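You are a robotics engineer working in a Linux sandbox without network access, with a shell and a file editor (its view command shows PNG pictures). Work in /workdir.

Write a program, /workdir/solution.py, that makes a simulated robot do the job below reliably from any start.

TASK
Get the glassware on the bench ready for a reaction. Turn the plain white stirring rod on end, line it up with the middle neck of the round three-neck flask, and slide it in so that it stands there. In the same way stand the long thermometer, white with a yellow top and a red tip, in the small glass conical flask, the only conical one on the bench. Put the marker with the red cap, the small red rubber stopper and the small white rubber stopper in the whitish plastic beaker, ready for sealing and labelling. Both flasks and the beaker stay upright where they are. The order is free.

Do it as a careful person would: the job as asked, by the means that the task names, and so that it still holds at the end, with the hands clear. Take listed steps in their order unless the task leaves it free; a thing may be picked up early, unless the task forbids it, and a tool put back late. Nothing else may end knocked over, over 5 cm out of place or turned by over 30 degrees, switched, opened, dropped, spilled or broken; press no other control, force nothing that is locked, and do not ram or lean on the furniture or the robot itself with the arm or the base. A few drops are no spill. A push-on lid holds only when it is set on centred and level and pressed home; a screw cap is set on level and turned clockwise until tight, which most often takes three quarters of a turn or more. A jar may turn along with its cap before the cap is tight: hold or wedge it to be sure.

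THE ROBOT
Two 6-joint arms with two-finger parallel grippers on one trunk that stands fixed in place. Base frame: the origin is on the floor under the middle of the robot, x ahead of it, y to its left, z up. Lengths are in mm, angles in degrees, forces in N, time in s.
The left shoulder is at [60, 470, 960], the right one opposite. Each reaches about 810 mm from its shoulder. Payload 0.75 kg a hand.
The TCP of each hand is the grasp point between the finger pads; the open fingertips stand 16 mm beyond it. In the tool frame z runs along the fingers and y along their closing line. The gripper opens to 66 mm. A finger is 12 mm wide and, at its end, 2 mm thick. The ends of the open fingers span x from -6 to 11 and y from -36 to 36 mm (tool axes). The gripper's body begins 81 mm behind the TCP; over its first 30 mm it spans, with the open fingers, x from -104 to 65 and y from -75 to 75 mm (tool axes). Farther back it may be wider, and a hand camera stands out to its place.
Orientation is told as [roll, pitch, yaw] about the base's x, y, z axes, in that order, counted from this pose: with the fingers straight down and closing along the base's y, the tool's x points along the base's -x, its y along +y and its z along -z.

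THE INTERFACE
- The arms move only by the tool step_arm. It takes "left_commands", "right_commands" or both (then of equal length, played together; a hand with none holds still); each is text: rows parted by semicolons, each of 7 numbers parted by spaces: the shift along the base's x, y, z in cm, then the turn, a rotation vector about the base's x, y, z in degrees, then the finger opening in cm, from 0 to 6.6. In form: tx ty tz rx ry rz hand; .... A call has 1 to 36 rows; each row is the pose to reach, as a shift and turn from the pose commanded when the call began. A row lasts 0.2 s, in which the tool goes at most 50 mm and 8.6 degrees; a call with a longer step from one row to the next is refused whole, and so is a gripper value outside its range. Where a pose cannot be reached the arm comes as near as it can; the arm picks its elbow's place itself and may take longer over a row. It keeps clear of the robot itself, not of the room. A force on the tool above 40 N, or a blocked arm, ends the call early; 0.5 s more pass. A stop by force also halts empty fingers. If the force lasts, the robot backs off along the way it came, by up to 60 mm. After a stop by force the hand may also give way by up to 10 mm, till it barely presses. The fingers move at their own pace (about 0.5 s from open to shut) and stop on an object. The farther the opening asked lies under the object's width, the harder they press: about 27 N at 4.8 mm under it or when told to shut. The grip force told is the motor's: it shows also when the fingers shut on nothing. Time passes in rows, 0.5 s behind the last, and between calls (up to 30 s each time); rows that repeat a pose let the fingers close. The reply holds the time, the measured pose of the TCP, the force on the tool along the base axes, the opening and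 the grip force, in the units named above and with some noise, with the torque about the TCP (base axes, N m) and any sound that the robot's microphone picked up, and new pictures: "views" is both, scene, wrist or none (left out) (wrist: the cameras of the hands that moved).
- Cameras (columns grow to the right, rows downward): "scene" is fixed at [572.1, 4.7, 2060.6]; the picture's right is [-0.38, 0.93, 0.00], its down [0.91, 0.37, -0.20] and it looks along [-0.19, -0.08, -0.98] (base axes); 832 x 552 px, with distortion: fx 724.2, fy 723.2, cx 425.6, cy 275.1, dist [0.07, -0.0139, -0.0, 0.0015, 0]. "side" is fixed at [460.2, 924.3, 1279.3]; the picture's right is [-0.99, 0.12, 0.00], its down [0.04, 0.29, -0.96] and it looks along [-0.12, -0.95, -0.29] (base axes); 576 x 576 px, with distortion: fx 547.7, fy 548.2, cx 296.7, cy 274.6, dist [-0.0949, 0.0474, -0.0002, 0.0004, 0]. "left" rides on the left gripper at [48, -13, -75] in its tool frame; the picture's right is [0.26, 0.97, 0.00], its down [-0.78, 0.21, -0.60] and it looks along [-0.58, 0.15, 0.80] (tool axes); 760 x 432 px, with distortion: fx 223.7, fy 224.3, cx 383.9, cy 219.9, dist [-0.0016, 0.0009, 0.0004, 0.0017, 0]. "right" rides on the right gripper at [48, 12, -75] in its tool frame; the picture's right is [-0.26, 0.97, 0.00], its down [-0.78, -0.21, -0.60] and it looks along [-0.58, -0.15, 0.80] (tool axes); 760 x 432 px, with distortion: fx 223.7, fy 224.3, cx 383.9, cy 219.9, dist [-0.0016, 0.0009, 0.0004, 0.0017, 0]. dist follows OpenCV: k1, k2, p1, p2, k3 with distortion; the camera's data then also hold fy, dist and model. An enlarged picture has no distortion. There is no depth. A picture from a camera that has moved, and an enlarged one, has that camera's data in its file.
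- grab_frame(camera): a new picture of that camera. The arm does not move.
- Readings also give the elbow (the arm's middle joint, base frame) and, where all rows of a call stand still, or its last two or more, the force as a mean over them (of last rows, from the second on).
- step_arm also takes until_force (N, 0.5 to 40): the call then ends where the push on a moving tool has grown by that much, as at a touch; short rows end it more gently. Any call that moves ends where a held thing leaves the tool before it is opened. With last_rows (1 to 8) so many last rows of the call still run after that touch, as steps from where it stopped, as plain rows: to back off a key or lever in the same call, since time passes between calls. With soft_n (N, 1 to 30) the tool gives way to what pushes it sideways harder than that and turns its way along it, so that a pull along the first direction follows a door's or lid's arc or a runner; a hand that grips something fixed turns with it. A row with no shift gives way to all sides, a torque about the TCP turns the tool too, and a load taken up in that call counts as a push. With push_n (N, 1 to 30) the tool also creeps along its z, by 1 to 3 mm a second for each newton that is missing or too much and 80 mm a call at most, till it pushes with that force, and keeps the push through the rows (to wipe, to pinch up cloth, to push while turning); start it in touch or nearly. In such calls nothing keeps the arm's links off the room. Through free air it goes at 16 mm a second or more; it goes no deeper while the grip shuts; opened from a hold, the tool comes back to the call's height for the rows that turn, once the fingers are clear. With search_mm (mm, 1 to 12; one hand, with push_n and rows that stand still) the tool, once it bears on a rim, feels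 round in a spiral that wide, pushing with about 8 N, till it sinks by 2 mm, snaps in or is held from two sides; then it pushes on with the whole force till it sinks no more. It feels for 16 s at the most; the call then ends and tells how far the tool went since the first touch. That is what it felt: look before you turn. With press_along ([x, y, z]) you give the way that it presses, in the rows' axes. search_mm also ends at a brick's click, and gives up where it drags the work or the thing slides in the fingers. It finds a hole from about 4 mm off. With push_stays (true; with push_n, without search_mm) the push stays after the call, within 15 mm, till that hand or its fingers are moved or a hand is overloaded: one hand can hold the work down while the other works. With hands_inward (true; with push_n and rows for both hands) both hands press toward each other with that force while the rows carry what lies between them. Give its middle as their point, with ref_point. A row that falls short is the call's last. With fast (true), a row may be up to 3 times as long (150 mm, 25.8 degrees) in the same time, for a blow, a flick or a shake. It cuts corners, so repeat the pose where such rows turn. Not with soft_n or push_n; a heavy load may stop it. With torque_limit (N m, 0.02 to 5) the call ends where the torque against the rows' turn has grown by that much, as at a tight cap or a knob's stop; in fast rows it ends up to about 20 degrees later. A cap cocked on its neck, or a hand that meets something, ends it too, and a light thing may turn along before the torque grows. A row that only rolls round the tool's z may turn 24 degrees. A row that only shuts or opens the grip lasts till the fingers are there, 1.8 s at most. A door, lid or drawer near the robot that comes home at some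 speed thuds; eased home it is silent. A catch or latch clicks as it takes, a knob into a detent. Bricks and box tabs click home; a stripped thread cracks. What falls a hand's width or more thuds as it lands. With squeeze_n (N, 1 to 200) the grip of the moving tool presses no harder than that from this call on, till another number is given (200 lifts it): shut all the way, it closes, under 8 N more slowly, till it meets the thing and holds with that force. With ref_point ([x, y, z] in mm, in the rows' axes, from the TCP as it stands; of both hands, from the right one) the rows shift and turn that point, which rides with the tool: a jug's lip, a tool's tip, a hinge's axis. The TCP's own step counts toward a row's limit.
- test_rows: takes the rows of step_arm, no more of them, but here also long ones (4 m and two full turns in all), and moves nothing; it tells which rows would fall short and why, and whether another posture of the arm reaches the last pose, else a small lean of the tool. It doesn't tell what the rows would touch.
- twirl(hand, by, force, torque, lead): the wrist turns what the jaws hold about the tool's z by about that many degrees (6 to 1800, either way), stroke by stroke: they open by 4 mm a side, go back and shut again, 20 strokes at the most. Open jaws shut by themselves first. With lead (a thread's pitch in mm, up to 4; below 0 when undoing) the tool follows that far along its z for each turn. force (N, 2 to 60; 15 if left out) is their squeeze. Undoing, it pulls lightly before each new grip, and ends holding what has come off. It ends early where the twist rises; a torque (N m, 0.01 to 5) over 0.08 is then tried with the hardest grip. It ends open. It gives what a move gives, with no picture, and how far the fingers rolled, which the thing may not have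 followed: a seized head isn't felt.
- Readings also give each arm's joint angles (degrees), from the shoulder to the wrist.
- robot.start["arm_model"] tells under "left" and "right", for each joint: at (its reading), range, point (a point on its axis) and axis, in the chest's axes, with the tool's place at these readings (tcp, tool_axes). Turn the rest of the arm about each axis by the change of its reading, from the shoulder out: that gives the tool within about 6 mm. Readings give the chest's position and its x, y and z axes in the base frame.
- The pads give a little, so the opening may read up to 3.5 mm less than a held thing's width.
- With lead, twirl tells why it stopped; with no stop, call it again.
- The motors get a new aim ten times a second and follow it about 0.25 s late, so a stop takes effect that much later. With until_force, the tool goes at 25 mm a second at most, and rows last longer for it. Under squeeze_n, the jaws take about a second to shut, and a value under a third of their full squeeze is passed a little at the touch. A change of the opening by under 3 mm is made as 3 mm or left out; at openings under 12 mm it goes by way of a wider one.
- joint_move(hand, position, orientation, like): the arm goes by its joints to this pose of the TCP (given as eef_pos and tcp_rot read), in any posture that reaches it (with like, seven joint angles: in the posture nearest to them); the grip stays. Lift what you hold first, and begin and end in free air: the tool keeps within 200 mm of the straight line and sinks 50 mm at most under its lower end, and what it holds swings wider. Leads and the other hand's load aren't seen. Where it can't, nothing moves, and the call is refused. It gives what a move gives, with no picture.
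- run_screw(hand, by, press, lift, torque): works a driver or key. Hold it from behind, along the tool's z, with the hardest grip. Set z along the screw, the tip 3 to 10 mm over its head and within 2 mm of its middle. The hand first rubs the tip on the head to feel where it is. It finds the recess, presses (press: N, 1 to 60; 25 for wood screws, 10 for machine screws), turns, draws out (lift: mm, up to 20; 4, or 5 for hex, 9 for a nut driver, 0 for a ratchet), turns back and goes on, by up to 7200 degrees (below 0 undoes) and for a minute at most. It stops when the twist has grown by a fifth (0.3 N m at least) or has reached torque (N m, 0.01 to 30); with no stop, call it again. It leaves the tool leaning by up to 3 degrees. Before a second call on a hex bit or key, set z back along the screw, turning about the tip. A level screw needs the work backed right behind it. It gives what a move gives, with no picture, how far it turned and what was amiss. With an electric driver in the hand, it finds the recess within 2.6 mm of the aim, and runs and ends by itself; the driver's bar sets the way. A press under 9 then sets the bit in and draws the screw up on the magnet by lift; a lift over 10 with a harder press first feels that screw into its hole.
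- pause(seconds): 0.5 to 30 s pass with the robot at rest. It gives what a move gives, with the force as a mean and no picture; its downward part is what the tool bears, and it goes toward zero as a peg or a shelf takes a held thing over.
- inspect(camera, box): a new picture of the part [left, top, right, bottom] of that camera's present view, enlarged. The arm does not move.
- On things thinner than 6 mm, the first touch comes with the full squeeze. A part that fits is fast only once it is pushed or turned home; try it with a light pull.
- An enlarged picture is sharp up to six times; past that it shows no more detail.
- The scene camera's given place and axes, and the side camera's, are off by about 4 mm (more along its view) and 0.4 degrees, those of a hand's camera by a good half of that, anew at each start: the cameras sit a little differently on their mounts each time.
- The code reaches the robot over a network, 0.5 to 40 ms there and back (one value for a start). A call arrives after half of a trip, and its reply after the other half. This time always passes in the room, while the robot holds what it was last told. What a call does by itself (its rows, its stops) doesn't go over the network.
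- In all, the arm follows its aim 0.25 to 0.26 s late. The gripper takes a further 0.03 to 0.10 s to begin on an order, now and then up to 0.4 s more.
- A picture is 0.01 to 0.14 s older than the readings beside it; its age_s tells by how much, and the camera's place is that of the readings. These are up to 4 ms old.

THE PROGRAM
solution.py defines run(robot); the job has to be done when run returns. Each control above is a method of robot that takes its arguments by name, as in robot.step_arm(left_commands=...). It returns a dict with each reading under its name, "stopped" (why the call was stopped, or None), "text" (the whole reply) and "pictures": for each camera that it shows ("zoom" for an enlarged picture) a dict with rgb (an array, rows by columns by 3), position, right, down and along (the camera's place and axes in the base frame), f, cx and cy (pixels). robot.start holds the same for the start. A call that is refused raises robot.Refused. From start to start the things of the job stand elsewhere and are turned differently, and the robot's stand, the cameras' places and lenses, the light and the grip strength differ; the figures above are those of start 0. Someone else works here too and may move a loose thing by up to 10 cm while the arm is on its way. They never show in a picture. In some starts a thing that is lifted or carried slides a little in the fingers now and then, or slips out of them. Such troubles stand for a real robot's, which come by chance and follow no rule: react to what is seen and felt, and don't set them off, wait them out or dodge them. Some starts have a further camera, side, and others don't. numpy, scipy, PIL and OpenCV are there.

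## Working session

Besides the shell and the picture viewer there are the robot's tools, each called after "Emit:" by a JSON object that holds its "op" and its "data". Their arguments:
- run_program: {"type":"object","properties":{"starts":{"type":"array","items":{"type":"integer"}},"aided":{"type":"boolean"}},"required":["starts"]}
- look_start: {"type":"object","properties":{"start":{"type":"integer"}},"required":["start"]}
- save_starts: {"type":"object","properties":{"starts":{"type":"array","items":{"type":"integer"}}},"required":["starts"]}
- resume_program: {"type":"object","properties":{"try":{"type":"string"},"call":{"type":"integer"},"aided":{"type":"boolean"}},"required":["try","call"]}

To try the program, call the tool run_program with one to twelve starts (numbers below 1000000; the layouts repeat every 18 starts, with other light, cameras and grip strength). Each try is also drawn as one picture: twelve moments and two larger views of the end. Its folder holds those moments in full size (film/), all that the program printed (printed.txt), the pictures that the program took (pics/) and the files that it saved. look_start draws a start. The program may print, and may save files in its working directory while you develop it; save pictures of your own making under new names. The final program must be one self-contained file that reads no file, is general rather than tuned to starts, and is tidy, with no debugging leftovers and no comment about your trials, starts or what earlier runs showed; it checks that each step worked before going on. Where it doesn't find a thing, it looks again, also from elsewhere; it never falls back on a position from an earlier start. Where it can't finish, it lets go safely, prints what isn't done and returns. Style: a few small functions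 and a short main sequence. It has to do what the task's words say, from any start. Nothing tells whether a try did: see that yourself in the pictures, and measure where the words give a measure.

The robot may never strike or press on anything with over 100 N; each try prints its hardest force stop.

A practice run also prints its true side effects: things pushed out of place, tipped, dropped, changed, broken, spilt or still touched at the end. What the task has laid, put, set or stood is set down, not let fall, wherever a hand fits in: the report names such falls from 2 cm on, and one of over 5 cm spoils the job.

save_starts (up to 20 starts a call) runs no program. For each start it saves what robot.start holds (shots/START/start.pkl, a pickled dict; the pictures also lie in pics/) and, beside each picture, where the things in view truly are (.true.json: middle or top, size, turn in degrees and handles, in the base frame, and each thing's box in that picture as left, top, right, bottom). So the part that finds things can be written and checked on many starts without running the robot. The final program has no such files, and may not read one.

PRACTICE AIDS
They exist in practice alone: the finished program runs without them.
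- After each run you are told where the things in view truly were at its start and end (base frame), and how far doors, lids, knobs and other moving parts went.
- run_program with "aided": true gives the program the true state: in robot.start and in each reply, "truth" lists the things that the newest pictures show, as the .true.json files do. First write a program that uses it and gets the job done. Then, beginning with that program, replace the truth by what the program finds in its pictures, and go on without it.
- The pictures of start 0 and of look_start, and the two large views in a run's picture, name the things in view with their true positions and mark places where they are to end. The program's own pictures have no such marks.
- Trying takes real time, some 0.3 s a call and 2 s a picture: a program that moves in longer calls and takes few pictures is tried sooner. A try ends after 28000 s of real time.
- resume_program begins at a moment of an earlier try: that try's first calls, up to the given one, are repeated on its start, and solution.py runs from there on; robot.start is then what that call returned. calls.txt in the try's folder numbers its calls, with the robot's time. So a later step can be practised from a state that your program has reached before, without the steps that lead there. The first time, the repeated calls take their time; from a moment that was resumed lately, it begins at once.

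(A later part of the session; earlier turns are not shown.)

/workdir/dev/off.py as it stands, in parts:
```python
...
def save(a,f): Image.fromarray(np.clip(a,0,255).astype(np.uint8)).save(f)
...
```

View /workdir/v/a.png

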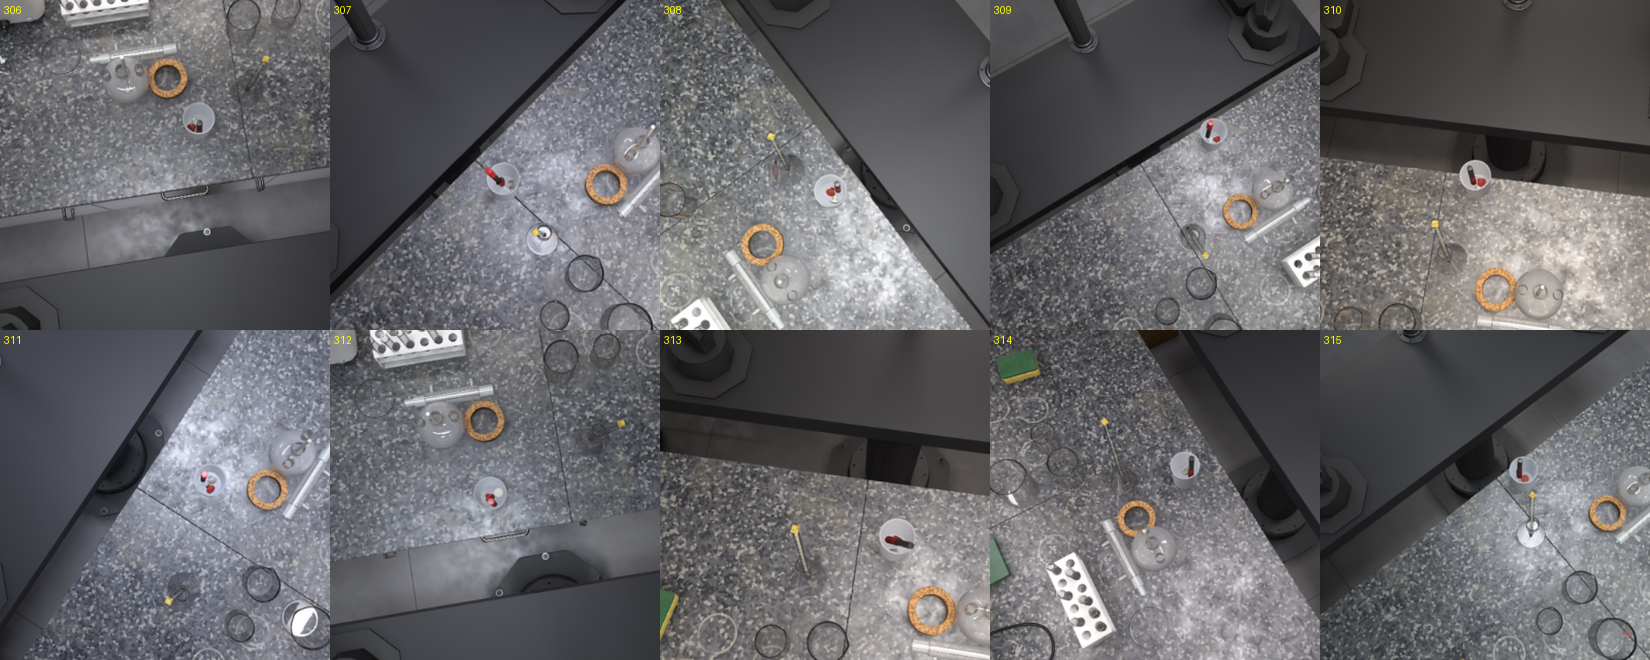

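Emit:
{"op": "run_program", "data": {"starts": [316,317,318,319,320,321,322,323]}}

```text
start 316: the program ran to its end; ended at 667 s after 255 calls; force stops 0; side effects: none; picture: runs/011_start316/film.png
truly, at the start (base frame, mm): red septum middle [468.0, 51.0, 887.0], turned -135.0 degrees; plastic beaker middle [379.0, -87.0, 927.0], turned 137.0 degrees; white septum middle [343.0, 66.0, 887.0], turned -16.0 degrees; red marker middle [444.0, -216.0, 887.0], turned -84.0 degrees; white stirring rod middle [384.0, 191.0, 884.0], turned -16.0 degrees; clean three-neck flask middle [570.0, 140.0, 943.0], turned -90.0 degrees; lab thermometer middle [429.0, -367.0, 885.0], turned -25.0 degrees; conical flask middle [527.0, -52.0, 942.0], turned 177.0 degrees; bench cleaner bottle trigger middle [640.0, 551.0, 1060.0], turned to -0.0 degrees (shut 0.0, open 20.0); bench cleaner bottle middle [640.0, 520.0, 992.0], turned -90.0 degrees; gas ballast knob middle [535.0, -800.0, 1054.0], turned to 0.0 degrees (shut 0.0, open 180.0); sponge middle [650.0, -470.0, 896.0]; watch glass middle [650.0, 400.0, 885.0], turned -90.0 degrees
truly, at the end (base frame, mm): red septum middle [380.0, -97.0, 892.0], turned -165.0 degrees; plastic beaker middle [375.0, -88.0, 927.0], turned 136.0 degrees; white septum middle [367.0, -80.0, 891.0], turned 40.0 degrees; red marker middle [357.0, -96.0, 956.0], turned 111.0 degrees; white stirring rod middle [564.0, 140.0, 987.0], turned 27.0 degrees; clean three-neck flask middle [570.0, 140.0, 943.0], turned -90.0 degrees; lab thermometer middle [517.0, -51.0, 1033.0], turned 172.0 degrees; conical flask middle [527.0, -52.0, 942.0], turned 177.0 degrees; gas ballast knob middle [535.0, -800.0, 1054.0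], turned to 0.0 degrees (shut 0.0, open 180.0)
truly, parts that move: bench cleaner bottle trigger turns from 0 (shut) to 20 (open) degrees: -0 at the start, -0 to -0 on the way, -0 at the end; gas ballast knob turns from 0 (shut) to 180 (open) degrees: 0 at the start, 0 to 0 on the way, 0 at the end; centrifuge speed knob turns from 0 (shut) to 270 (open) degrees: 0 at the start, 0 to 0 on the way, 0 at the end; cleaning drawer slides from 0 (shut) to 360 (open) mm: 0 at the start, 0 to 0 on the way, 0 at the end; centrifuge power button slides from 0 (shut) to 2 (open) mm: -0 at the start, -0 to -0 on the way, -0 at the end; tool drawer slides from 0 (shut) to 360 (open) mm: 0 at the start, 0 to 0 on the way, 0 at the end; sample drawer slides from 0 (shut) to 360 (open) mm: 0 at the start, 0 to 0 on the way, 0 at the end; vacuum pump switch turns from -8 (shut) to 8 (open) degrees: 8 at the start, 8 to 8 on the way, 8 at the end
Trouble: the red stopper is no longer where it was.

start 317: the program ran to its end; ended at 700 s after 276 calls; force stops 0; side effects: none; picture: runs/011_start317/film.png
truly, at the start (base frame, mm): red septum middle [392.0, 80.0, 887.0], turned 30.0 degrees; plastic beaker middle [349.0, -27.0, 927.0], turned 30.0 degrees; white septum middle [275.0, 29.0, 887.0], turned -1.0 degrees; red marker middle [277.0, -185.0, 887.0], turned 74.0 degrees; white stirring rod middle [293.0, 200.0, 884.0], turned 40.0 degrees; clean three-neck flask middle [470.0, 90.0, 943.0], turned -90.0 degrees; lab thermometer middle [487.0, -263.0, 885.0], turned -93.0 degrees; conical flask middle [399.0, -193.0, 942.0], turned -134.0 degrees; bench cleaner bottle trigger middle [540.0, 501.0, 1060.0], turned to -0.0 degrees (shut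 0.0, open 20.0); bench cleaner bottle middle [540.0, 470.0, 992.0], turned -90.0 degrees; sponge middle [550.0, -520.0, 896.0]; watch glass middle [550.0, 350.0, 885.0], turned -90.0 degrees; lab beaker middle [570.0, -280.0, 918.0], turned -50.0 degrees; gas ballast knob middle [435.0, -850.0, 1054.0], turned to 0.0 degrees (shut 0.0, open 180.0); lab balance tare button middle [621.0, 640.0, 941.0], slid to -0.0 (shut 0.0, open 2.0); measuring cylinder middle [700.0, -460.0, 1005.0], turned -90.0 degrees
truly, at the end (base frame, mm): red septum middle [341.0, -16.0, 892.0], turned 45.0 degrees; plastic beaker middle [349.0, -27.0, 927.0], turned 30.0 degrees; white septum middle [353.0, -38.0, 891.0], turned -10.0 degrees; red marker middle [333.0, -28.0, 943.0], turned -4.0 degrees; white stirring rod middle [467.0, 86.0, 986.0], turned -171.0 degrees; clean three-neck flask middle [470.0, 90.0, 943.0], turned -90.0 degrees; lab thermometer middle [389.0, -195.0, 1033.0], turned -165.0 degrees; conical flask middle [399.0, -193.0, 942.0], turned -134.0 degrees; bench cleaner bottle trigger middle [540.0, 501.0, 1060.0], turned to -0.0 degrees (shut 0.0, open 20.0); gas ballast knob middle [435.0, -850.0, 1054.0], turned to 0.0 degrees (shut 0.0, open 180.0); bench cleaner bottle middle [540.0, 470.0, 992.0], turned -90.0 degrees
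truly, parts that move: bench cleaner bottle trigger turns from 0 (shut) to 20 (open) degrees: -0 at the start, -0 to -0 on the way, -0 at the end; gas ballast knob turns from 0 (shut) to 180 (open) degrees: 0 at the start, 0 to 0 on the way, 0 at the end; lab balance tare button slides from 0 (shut) to 2 (open) mm: -0 at the start, -0 to -0 on the way, -0 at the end; sample drawer slides from 0 (shut) to 360 (open) mm: 0 at the start, 0 to 0 on the way, 0 at the end; vacuum pump switch turns from -8 (shut) to 8 (open) degrees: 8 at the start, 8 to 8 on the way, 8 at the end; centrifuge speed knob turns from 0 (shut) to 270 (open) degrees: 0 at the start, 0 to 0 on the way, 0 at the end; centrifuge power button slides from 0 (shut) to 2 (open) mm: -0 at the start, -0 to -0 on the way, -0 at the end; tool drawer slides from 0 (shut) to 360 (open) mm: 0 at the start, 0 to 0 on the way, 0 at the end
Trouble: the red stopper is no longer where it was.

start 318: the program ran to its end; ended at 629 s after 243 calls; force stops 0; side effects: none; picture: runs/011_start318/film.png
truly, at the start (base frame, mm): red septum middle [488.0, 137.0, 887.0], turned 85.0 degrees; plastic beaker middle [430.0, 22.0, 927.0], turned 88.0 degrees; white septum middle [400.0, 229.0, 887.0], turned 85.0 degrees; red marker middle [368.0, -165.0, 887.0], turned 154.0 degrees; white stirring rod middle [510.0, 352.0, 884.0], turned -152.0 degrees; clean three-neck flask middle [570.0, 190.0, 943.0], turned -90.0 degrees; lab thermometer middle [477.0, -333.0, 885.0], turned 95.0 degrees; conical flask middle [478.0, -114.0, 942.0], turned 20.0 degrees; gas ballast knob middle [535.0, -750.0, 1054.0], turned to 0.0 degrees (shut 0.0, open 180.0); cork ring middle [570.0, 100.0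, 891.0], turned -90.0 degrees; sponge middle [650.0, -420.0, 896.0]
truly, at the end (base frame, mm): red septum middle [447.0, 26.0, 892.0], turned 81.0 degrees; plastic beaker middle [433.0, 23.0, 927.0], turned 92.0 degrees; white septum middle [434.0, 15.0, 892.0], turned 107.0 degrees; red marker middle [417.0, 22.0, 943.0], turned -13.0 degrees; white stirring rod middle [574.0, 187.0, 986.0], turned 31.0 degrees; clean three-neck flask middle [570.0, 190.0, 943.0], turned -90.0 degrees; lab thermometer middle [471.0, -121.0, 1033.0], turned -123.0 degrees; conical flask middle [478.0, -114.0, 942.0], turned 20.0 degrees; gas ballast knob middle [535.0, -750.0, 1054.0], turned to 0.0 degrees (shut 0.0, open 180.0); braided steel hose middle [391.0, -909.0, 1011.0]
truly, parts that move: gas ballast knob turns from 0 (shut) to 180 (open) degrees: 0 at the start, 0 to 0 on the way, 0 at the end; bench cleaner bottle trigger turns from 0 (shut) to 20 (open) degrees: -0 at the start, -0 to -0 on the way, -0 at the end; centrifuge speed knob turns from 0 (shut) to 270 (open) degrees: 0 at the start, 0 to 0 on the way, 0 at the end; tool drawer slides from 0 (shut) to 360 (open) mm: 0 at the start, 0 to 0 on the way, 0 at the end; sample drawer slides from 0 (shut) to 360 (open) mm: 0 at the start, 0 to 0 on the way, 0 at the end; vacuum pump switch turns from -8 (shut) to 8 (open) degrees: 8 at the start, 8 to 8 on the way, 8 at the end; centrifuge power button slides from 0 (shut) to 2 (open) mm: -0 at the start, -0 to -0 on the way, -0 at the end; cleaning drawer slides from 0 (shut) to 360 (open) mm: 0 at the start, 0 to 0 on the way, 0 at the end
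Trouble: the thermometer is no longer where it was.

start 319: the program ran to its end; ended at 626 s after 244 calls; force stops 0; side effects: none; picture: runs/011_start319/film.png
truly, at the start (base frame, mm): red septum middle [348.0, 66.0, 887.0], turned 95.0 degrees; plastic beaker middle [254.0, 91.0, 927.0], turned 56.0 degrees; white septum middle [290.0, 271.0, 887.0], turned -4.0 degrees; red marker middle [300.0, -53.0, 887.0], turned -157.0 degrees; white stirring rod middle [382.0, 272.0, 884.0], turned -2.0 degrees; clean three-neck flask middle [470.0, 190.0, 943.0], turned -90.0 degrees; lab thermometer middle [335.0, -200.0, 885.0], turned -17.0 degrees; conical flask middle [398.0, -67.0, 942.0], turned 117.0 degrees; gas ballast knob middle [435.0, -750.0, 1054.0], turned to 0.0 degrees (shut 0.0, open 180.0); sponge middle [550.0, -420.0, 896.0]; cork ring middle [470.0, 100.0, 891.0], turned -90.0 degrees; vacuum pump switch middle [565.0, -704.0, 1010.0], turned to 8.0 degrees (shut -8.0, open 8.0); straight condenser middle [546.0, 168.0, 892.0], turned 180.0 degrees; vacuum pump middle [565.0, -774.0, 997.0], turned -90.0 degrees; sample drawer middle [406.0, -440.0, 734.0], slid to 0.0 (shut 0.0, open 360.0)
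truly, at the end (base frame, mm): red septum middle [255.0, 82.0, 892.0], turned 24.0 degrees; plastic beaker middle [252.0, 90.0, 927.0], turned 58.0 degrees; white septum middle [257.0, 74.0, 912.0], turned 7.0 degrees; red marker middle [236.0, 89.0, 943.0], turned 12.0 degrees; white stirring rod middle [471.0, 185.0, 986.0], turned -153.0 degrees; clean three-neck flask middle [470.0, 190.0, 943.0], turned -90.0 degrees; lab thermometer middle [393.0, -80.0, 1027.0], turned -118.0 degrees; conical flask middle [398.0, -67.0, 942.0], turned 117.0 degrees; gas ballast knob middle [435.0, -750.0, 1054.0], turned to 0.0 degrees (shut 0.0, open 180.0); bench cleaner bottle trigger middle [540.0, 601.0, 1060.0], turned to -0.0 degrees (shut 0.0, open 20.0); braided steel hose middle [291.0, -909.0, 1011.0]; bench cleaner bottle middle [540.0, 570.0, 992.0], turned -90.0 degrees; vacuum pump switch middle [565.0, -704.0, 1010.0], turned to 8.0 degrees (shut -8.0, open 8.0)
truly, parts that move: gas ballast knob turns from 0 (shut) to 180 (open) degrees: 0 at the start, 0 to 0 on the way, 0 at the end; vacuum pump switch turns from -8 (shut) to 8 (open) degrees: 8 at the start, 8 to 8 on the way, 8 at the end; sample drawer slides from 0 (shut) to 360 (open) mm: 0 at the start, 0 to 0 on the way, 0 at the end; bench cleaner bottle trigger turns from 0 (shut) to 20 (open) degrees: -0 at the start, -0 to -0 on the way, -0 at the end; centrifuge speed knob turns from 0 (shut) to 270 (open) degrees: 0 at the start, 0 to 0 on the way, 0 at the end; centrifuge power button slides from 0 (shut) to 2 (open) mm: -0 at the start, -0 to -0 on the way, -0 at the end; tool drawer slides from 0 (shut) to 360 (open) mm: 0 at the start, 0 to 0 on the way, 0 at the end; bench clamp jaw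 slides from -5 (shut) to 9 (open) mm: 0 at the start, 0 to 0 on the way, 0 at the end

start 320: the program ran to its end; ended at 656 s after 253 calls; force stops 0; side effects: none; picture: runs/011_start320/film.png
truly, at the start (base frame, mm): red septum middle [428.0, 63.0, 887.0], turned 177.0 degrees; plastic beaker middle [320.0, -31.0, 927.0], turned 180.0 degrees; white septum middle [429.0, 152.0, 887.0], turned -32.0 degrees; red marker middle [334.0, -136.0, 887.0], turned -135.0 degrees; white stirring rod middle [416.0, 329.0, 884.0], turned 64.0 degrees; clean three-neck flask middle [520.0, 140.0, 943.0], turned -90.0 degrees; lab thermometer middle [456.0, -388.0, 885.0], turned -7.0 degrees; conical flask middle [476.0, -153.0, 942.0], turned 21.0 degrees; bench cleaner bottle trigger middle [590.0, 551.0, 1060.0], turned to -0.0 degrees (shut 0.0, open 20.0); bench cleaner bottle middle [590.0, 520.0, 992.0], turned -90.0 degrees; watch glass middle [600.0, 400.0, 885.0], turned -90.0 degrees; cork ring middle [520.0, 50.0, 891.0], turned -90.0 degrees; lab beaker middle [610.0, -130.0, 927.0], turned -90.0 degrees
truly, at the end (base frame, mm): red septum middle [323.0, -40.0, 892.0], turned 160.0 degrees; plastic beaker middle [320.0, -31.0, 927.0], turned 179.0 degrees; white septum middle [316.0, -48.0, 908.0], turned 47.0 degrees; red marker middle [305.0, -31.0, 943.0], turned -16.0 degrees; white stirring rod middle [519.0, 141.0, 986.0], turned 74.0 degrees; clean three-neck flask middle [520.0, 140.0, 943.0], turned -90.0 degrees; lab thermometer middle [466.0, -152.0, 1033.0], turned 176.0 degrees; conical flask middle [476.0, -153.0, 942.0], turned 21.0 degrees; gas ballast knob middle [485.0, -800.0, 1054.0], turned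 to 0.0 degrees (shut 0.0, open 180.0); bench cleaner bottle trigger middle [590.0, 551.0, 1060.0], turned to -0.0 degrees (shut 0.0, open 20.0); bench cleaner bottle middle [590.0, 520.0, 992.0], turned -90.0 degrees
truly, parts that move: bench cleaner bottle trigger turns from 0 (shut) to 20 (open) degrees: -0 at the start, -0 to -0 on the way, -0 at the end; centrifuge speed knob turns from 0 (shut) to 270 (open) degrees: 0 at the start, 0 to 0 on the way, 0 at the end; centrifuge power button slides from 0 (shut) to 2 (open) mm: -0 at the start, -0 to -0 on the way, -0 at the end; sample drawer slides from 0 (shut) to 360 (open) mm: 0 at the start, 0 to 0 on the way, 0 at the end; tool drawer slides from 0 (shut) to 360 (open) mm: 0 at the start, 0 to 0 on the way, 0 at the end; gas ballast knob turns from 0 (shut) to 180 (open) degrees: 0 at the start, 0 to 0 on the way, 0 at the end; cleaning drawer slides from 0 (shut) to 360 (open) mm: 0 at the start, 0 to 0 on the way, 0 at the end; bench clamp jaw slides from -5 (shut) to 9 (open) mm: 0 at the start, 0 to 0 on the way, 0 at the end
Trouble: the stirring rod is no longer where it was.

start 321: the program ran to its end; ended at 740 s after 294 calls; force stops 0; side effects: none; picture: runs/011_start321/film.png
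truly, at the start (base frame, mm): red septum middle [436.0, -26.0, 887.0], turned -98.0 degrees; plastic beaker middle [283.0, -7.0, 927.0], turned -104.0 degrees; white septum middle [392.0, 62.0, 887.0], turned 70.0 degrees; red marker middle [254.0, -215.0, 887.0], turned 142.0 degrees; white stirring rod middle [474.0, 318.0, 884.0], turned -1.0 degrees; clean three-neck flask middle [470.0, 140.0, 943.0], turned -90.0 degrees; lab thermometer middle [401.0, -325.0, 885.0], turned -116.0 degrees; conical flask middle [465.0, -115.0, 942.0], turned -97.0 degrees; bench cleaner bottle trigger middle [540.0, 551.0, 1060.0], turned to -0.0 degrees (shut 0.0, open 20.0); bench cleaner bottle middle [540.0, 520.0, 992.0], turned -90.0 degrees; watch glass middle [550.0, 400.0, 885.0], turned -90.0 degrees; lab beaker middle [560.0, -130.0, 927.0], turned -90.0 degrees; cork ring middle [470.0, 50.0, 891.0], turned -90.0 degrees; lab beaker middle [570.0, -230.0, 918.0], turned -50.0 degrees; petri dish middle [560.0, 280.0, 887.0], turned -90.0 degrees; centrifuge speed knob middle [641.0, 390.0, 912.0], turned to 0.0 degrees (shut 0.0, open 270.0)
truly, at the end (base frame, mm): red septum middle [295.0, -2.0, 892.0], turned -46.0 degrees; plastic beaker middle [283.0, -7.0, 927.0], turned -104.0 degrees; white septum middle [276.0, -8.0, 895.0], turned 51.0 degrees; red marker middle [264.0, -3.0, 960.0], turned 132.0 degrees; white stirring rod middle [475.0, 138.0, 987.0], turned 31.0 degrees; clean three-neck flask middle [470.0, 140.0, 943.0], turned -90.0 degrees; lab thermometer middle [467.0, -125.0, 1033.0], turned -68.0 degrees; conical flask middle [465.0, -115.0, 942.0], turned -97.0 degrees; gas ballast knob middle [435.0, -800.0, 1054.0], turned to 0.0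 degrees (shut 0.0, open 180.0); bench cleaner bottle trigger middle [540.0, 551.0, 1060.0], turned to -0.0 degrees (shut 0.0, open 20.0); bench cleaner bottle middle [540.0, 520.0, 992.0], turned -90.0 degrees; braided steel hose middle [291.0, -959.0, 1011.0]
truly, parts that move: bench cleaner bottle trigger turns from 0 (shut) to 20 (open) degrees: -0 at the start, -0 to -0 on the way, -0 at the end; centrifuge speed knob turns from 0 (shut) to 270 (open) degrees: 0 at the start, 0 to 0 on the way, 0 at the end; gas ballast knob turns from 0 (shut) to 180 (open) degrees: 0 at the start, 0 to 0 on the way, 0 at the end; centrifuge power button slides from 0 (shut) to 2 (open) mm: -0 at the start, -0 to -0 on the way, -0 at the end; sample drawer slides from 0 (shut) to 360 (open) mm: 0 at the start, 0 to 0 on the way, 0 at the end; bench clamp jaw slides from -5 (shut) to 9 (open) mm: 0 at the start, 0 to 0 on the way, 0 at the end; tool drawer slides from 0 (shut) to 360 (open) mm: 0 at the start, 0 to 0 on the way, 0 at the end; vacuum pump switch turns from -8 (shut) to 8 (open) degrees: 8 at the start, 8 to 8 on the way, 8 at the end
Trouble: the thermometer is no longer where it was.

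start 322: the program ran to its end; ended at 645 s after 232 calls; force stops 0; side effects: none; picture: runs/011_start322/film.png
truly, at the start (base frame, mm): red septum middle [251.0, 84.0, 887.0], turned -39.0 degrees; plastic beaker middle [324.0, -1.0, 927.0], turned 78.0 degrees; white septum middle [316.0, 107.0, 887.0], turned -144.0 degrees; red marker middle [253.0, -191.0, 887.0], turned -147.0 degrees; white stirring rod middle [319.0, 246.0, 884.0], turned -141.0 degrees; clean three-neck flask middle [470.0, 90.0, 943.0], turned -90.0 degrees; lab thermometer middle [337.0, -287.0, 885.0], turned -178.0 degrees; conical flask middle [464.0, -198.0, 942.0], turned -29.0 degrees; bench cleaner bottle trigger middle [540.0, 501.0, 1060.0], turned to -0.0 degrees (shut 0.0, open 20.0); bench cleaner bottle middle [540.0, 470.0, 992.0], turned -90.0 degrees; cork ring middle [470.0, 0.0, 891.0], turned -90.0 degrees; lab beaker middle [560.0, -180.0, 927.0], turned -90.0 degrees; watch glass middle [550.0, 350.0, 885.0], turned -90.0 degrees; lab balance tare button middle [622.0, 640.0, 941.0], slid to -0.0 (shut 0.0, open 2.0); lab beaker middle [570.0, -280.0, 918.0], turned -50.0 degrees; straight condenser middle [546.0, 67.0, 892.0], turned 180.0 degrees
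truly, at the end (base frame, mm): red septum middle [327.0, 11.0, 891.0], turned -9.0 degrees; plastic beaker middle [324.0, -1.0, 927.0], turned 78.0 degrees; white septum middle [326.0, -14.0, 891.0], turned -130.0 degrees; red marker middle [307.0, 0.0, 943.0], turned 124.0 degrees; white stirring rod middle [470.0, 95.0, 987.0], turned 77.0 degrees; clean three-neck flask middle [470.0, 90.0, 943.0], turned -90.0 degrees; lab thermometer middle [461.0, -208.0, 1033.0], turned -96.0 degrees; conical flask middle [464.0, -198.0, 942.0], turned -29.0 degrees; bench cleaner bottle trigger middle [540.0, 501.0, 1060.0], turned to -0.0 degrees (shut 0.0, open 20.0); gas ballast knob middle [435.0, -850.0, 1054.0], turned to 0.0 degrees (shut 0.0, open 180.0); bench cleaner bottle middle [540.0, 470.0, 992.0], turned -90.0 degrees
truly, parts that move: bench cleaner bottle trigger turns from 0 (shut) to 20 (open) degrees: -0 at the start, -0 to -0 on the way, -0 at the end; lab balance tare button slides from 0 (shut) to 2 (open) mm: -0 at the start, -0 to -0 on the way, -0 at the end; gas ballast knob turns from 0 (shut) to 180 (open) degrees: 0 at the start, 0 to 0 on the way, 0 at the end; centrifuge speed knob turns from 0 (shut) to 270 (open) degrees: 0 at the start, 0 to 0 on the way, 0 at the end; centrifuge power button slides from 0 (shut) to 2 (open) mm: -0 at the start, -0 to -0 on the way, -0 at the end; sample drawer slides from 0 (shut) to 360 (open) mm: 0 at the start, 0 to 0 on the way, 0 at the end; tool drawer slides from 0 (shut) to 360 (open) mm: 0 at the start, 0 to 0 on the way, 0 at the end; vacuum pump switch turns from -8 (shut) to 8 (open) degrees: 8 at the start, 8 to 8 on the way, 8 at the end

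start 323: the program ran to its end; ended at 648 s after 259 calls; force stops 0; side effects: none; picture: runs/011_start323/film.png
truly, at the start (base frame, mm): red septum middle [282.0, 176.0, 887.0], turned -117.0 degrees; plastic beaker middle [367.0, 60.0, 927.0], turned 112.0 degrees; white septum middle [285.0, 247.0, 887.0], turned -173.0 degrees; red marker middle [389.0, -162.0, 887.0], turned -83.0 degrees; white stirring rod middle [391.0, 359.0, 884.0], turned 83.0 degrees; clean three-neck flask middle [520.0, 190.0, 943.0], turned -90.0 degrees; lab thermometer middle [494.0, -265.0, 885.0], turned -177.0 degrees; conical flask middle [444.0, -70.0, 942.0], turned 103.0 degrees; gas ballast knob middle [485.0, -750.0, 1054.0], turned to 0.0 degrees (shut 0.0, open 180.0); sponge middle [600.0, -420.0, 896.0]; cork ring middle [520.0, 100.0, 891.0], turned -90.0 degrees; vacuum pump switch middle [615.0, -704.0, 1010.0], turned to 8.0 degrees (shut -8.0, open 8.0); straight condenser middle [596.0, 168.0, 892.0], turned 180.0 degrees
truly, at the end (base frame, mm): red septum middle [364.0, 47.0, 892.0], turned -31.0 degrees; plastic beaker middle [367.0, 60.0, 927.0], turned 112.0 degrees; white septum middle [374.0, 58.0, 892.0], turned -103.0 degrees; red marker middle [350.0, 59.0, 943.0], turned 123.0 degrees; white stirring rod middle [523.0, 195.0, 987.0], turned -157.0 degrees; clean three-neck flask middle [520.0, 190.0, 943.0], turned -90.0 degrees; lab thermometer middle [441.0, -81.0, 1032.0], turned -104.0 degrees; conical flask middle [444.0, -70.0, 942.0], turned 103.0 degrees; gas ballast knob middle [485.0, -750.0, 1054.0], turned to 0.0 degrees (shut 0.0, open 180.0); bench cleaner bottle trigger middle [590.0, 601.0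, 1060.0], turned to -0.0 degrees (shut 0.0, open 20.0); braided steel hose middle [341.0, -909.0, 1011.0]; bench cleaner bottle middle [590.0, 570.0, 992.0], turned -90.0 degrees
truly, parts that move: gas ballast knob turns from 0 (shut) to 180 (open) degrees: 0 at the start, 0 to 0 on the way, 0 at the end; vacuum pump switch turns from -8 (shut) to 8 (open) degrees: 8 at the start, 8 to 8 on the way, 8 at the end; bench cleaner bottle trigger turns from 0 (shut) to 20 (open) degrees: -0 at the start, -0 to -0 on the way, -0 at the end; centrifuge speed knob turns from 0 (shut) to 270 (open) degrees: 0 at the start, 0 to 0 on the way, 0 at the end; centrifuge power button slides from 0 (shut) to 2 (open) mm: -0 at the start, -0 to -0 on the way, -0 at the end; tool drawer slides from 0 (shut) to 360 (open) mm: 0 at the start, 0 to 0 on the way, 0 at the end; sample drawer slides from 0 (shut) to 360 (open) mm: 0 at the start, 0 to 0 on the way, 0 at the end; cleaning drawer slides from 0 (shut) to 360 (open) mm: 0 at the start, 0 to 0 on the way, 0 at the end
```

```bash
cd /workdir && cmp solution.py v/final_1.py && cmp solution.py runs/011_start323/solution.py && cmp solution.py runs/010_start306/solution.py && echo same; grep -n "trace\|open(\|pickle\|truth" solution.py; grep -H . runs/01[01]_*/printed.txt | cut -c10-; python3 - <<'EOF'
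from PIL import Image, ImageDraw
import glob
W=Image.new('RGB',(4*480,2*400))
for i,s in enumerate(range(316,324)):
    im=Image.open(sorted(glob.glob(f'runs/011_start{s}/film/*.png'))[-1]); w,h=im.size
    im=im.crop((int(w*.14),int(h*.05),int(w*.14+h*1.08),int(h*.95))).resize((480,400),Image.LANCZOS)
    ImageDraw.Draw(im).text((4,4),str(s),fill='yellow'); W.paste(im,(i%4*480,i//4*400))
W.save('v/a.png')
EOF
```

```text
same
start306/printed.txt:Trouble: the stirring rod is no longer where it was.
start309/printed.txt:Trouble: the stirring rod is no longer where it was.
start310/printed.txt:Trouble: the marker is no longer where it was.
start316/printed.txt:Trouble: the red stopper is no longer where it was.
start317/printed.txt:Trouble: the red stopper is no longer where it was.
start318/printed.txt:Trouble: the thermometer is no longer where it was.
start320/printed.txt:Trouble: the stirring rod is no longer where it was.
start321/printed.txt:Trouble: the thermometer is no longer where it was.
```

View /workdir/v/a.png

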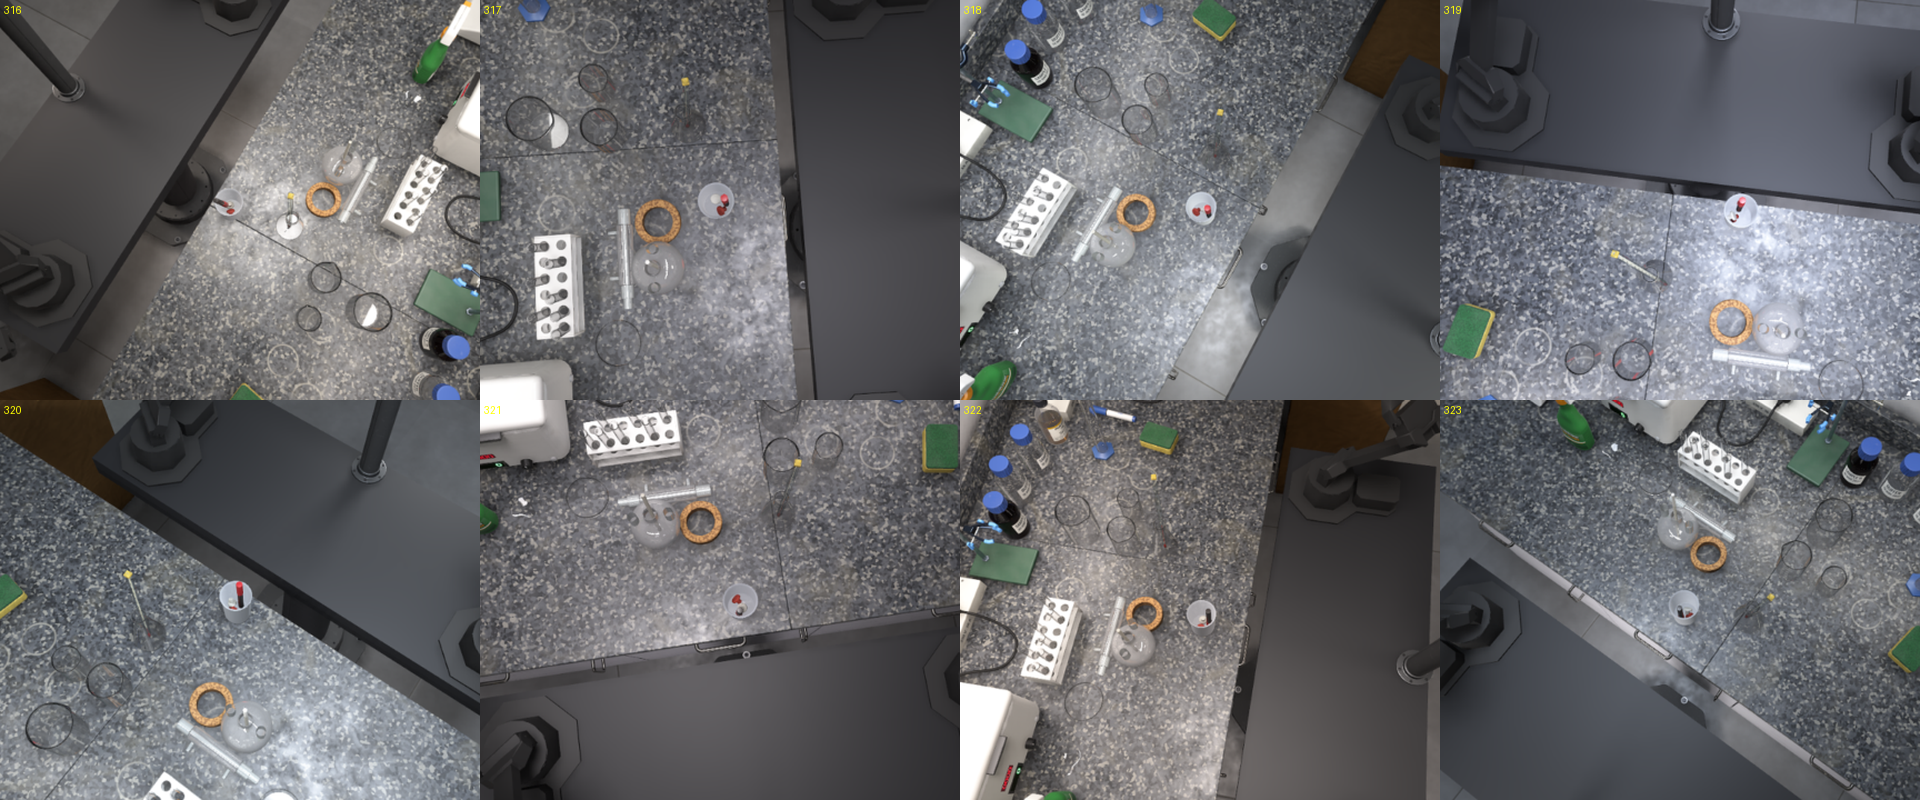

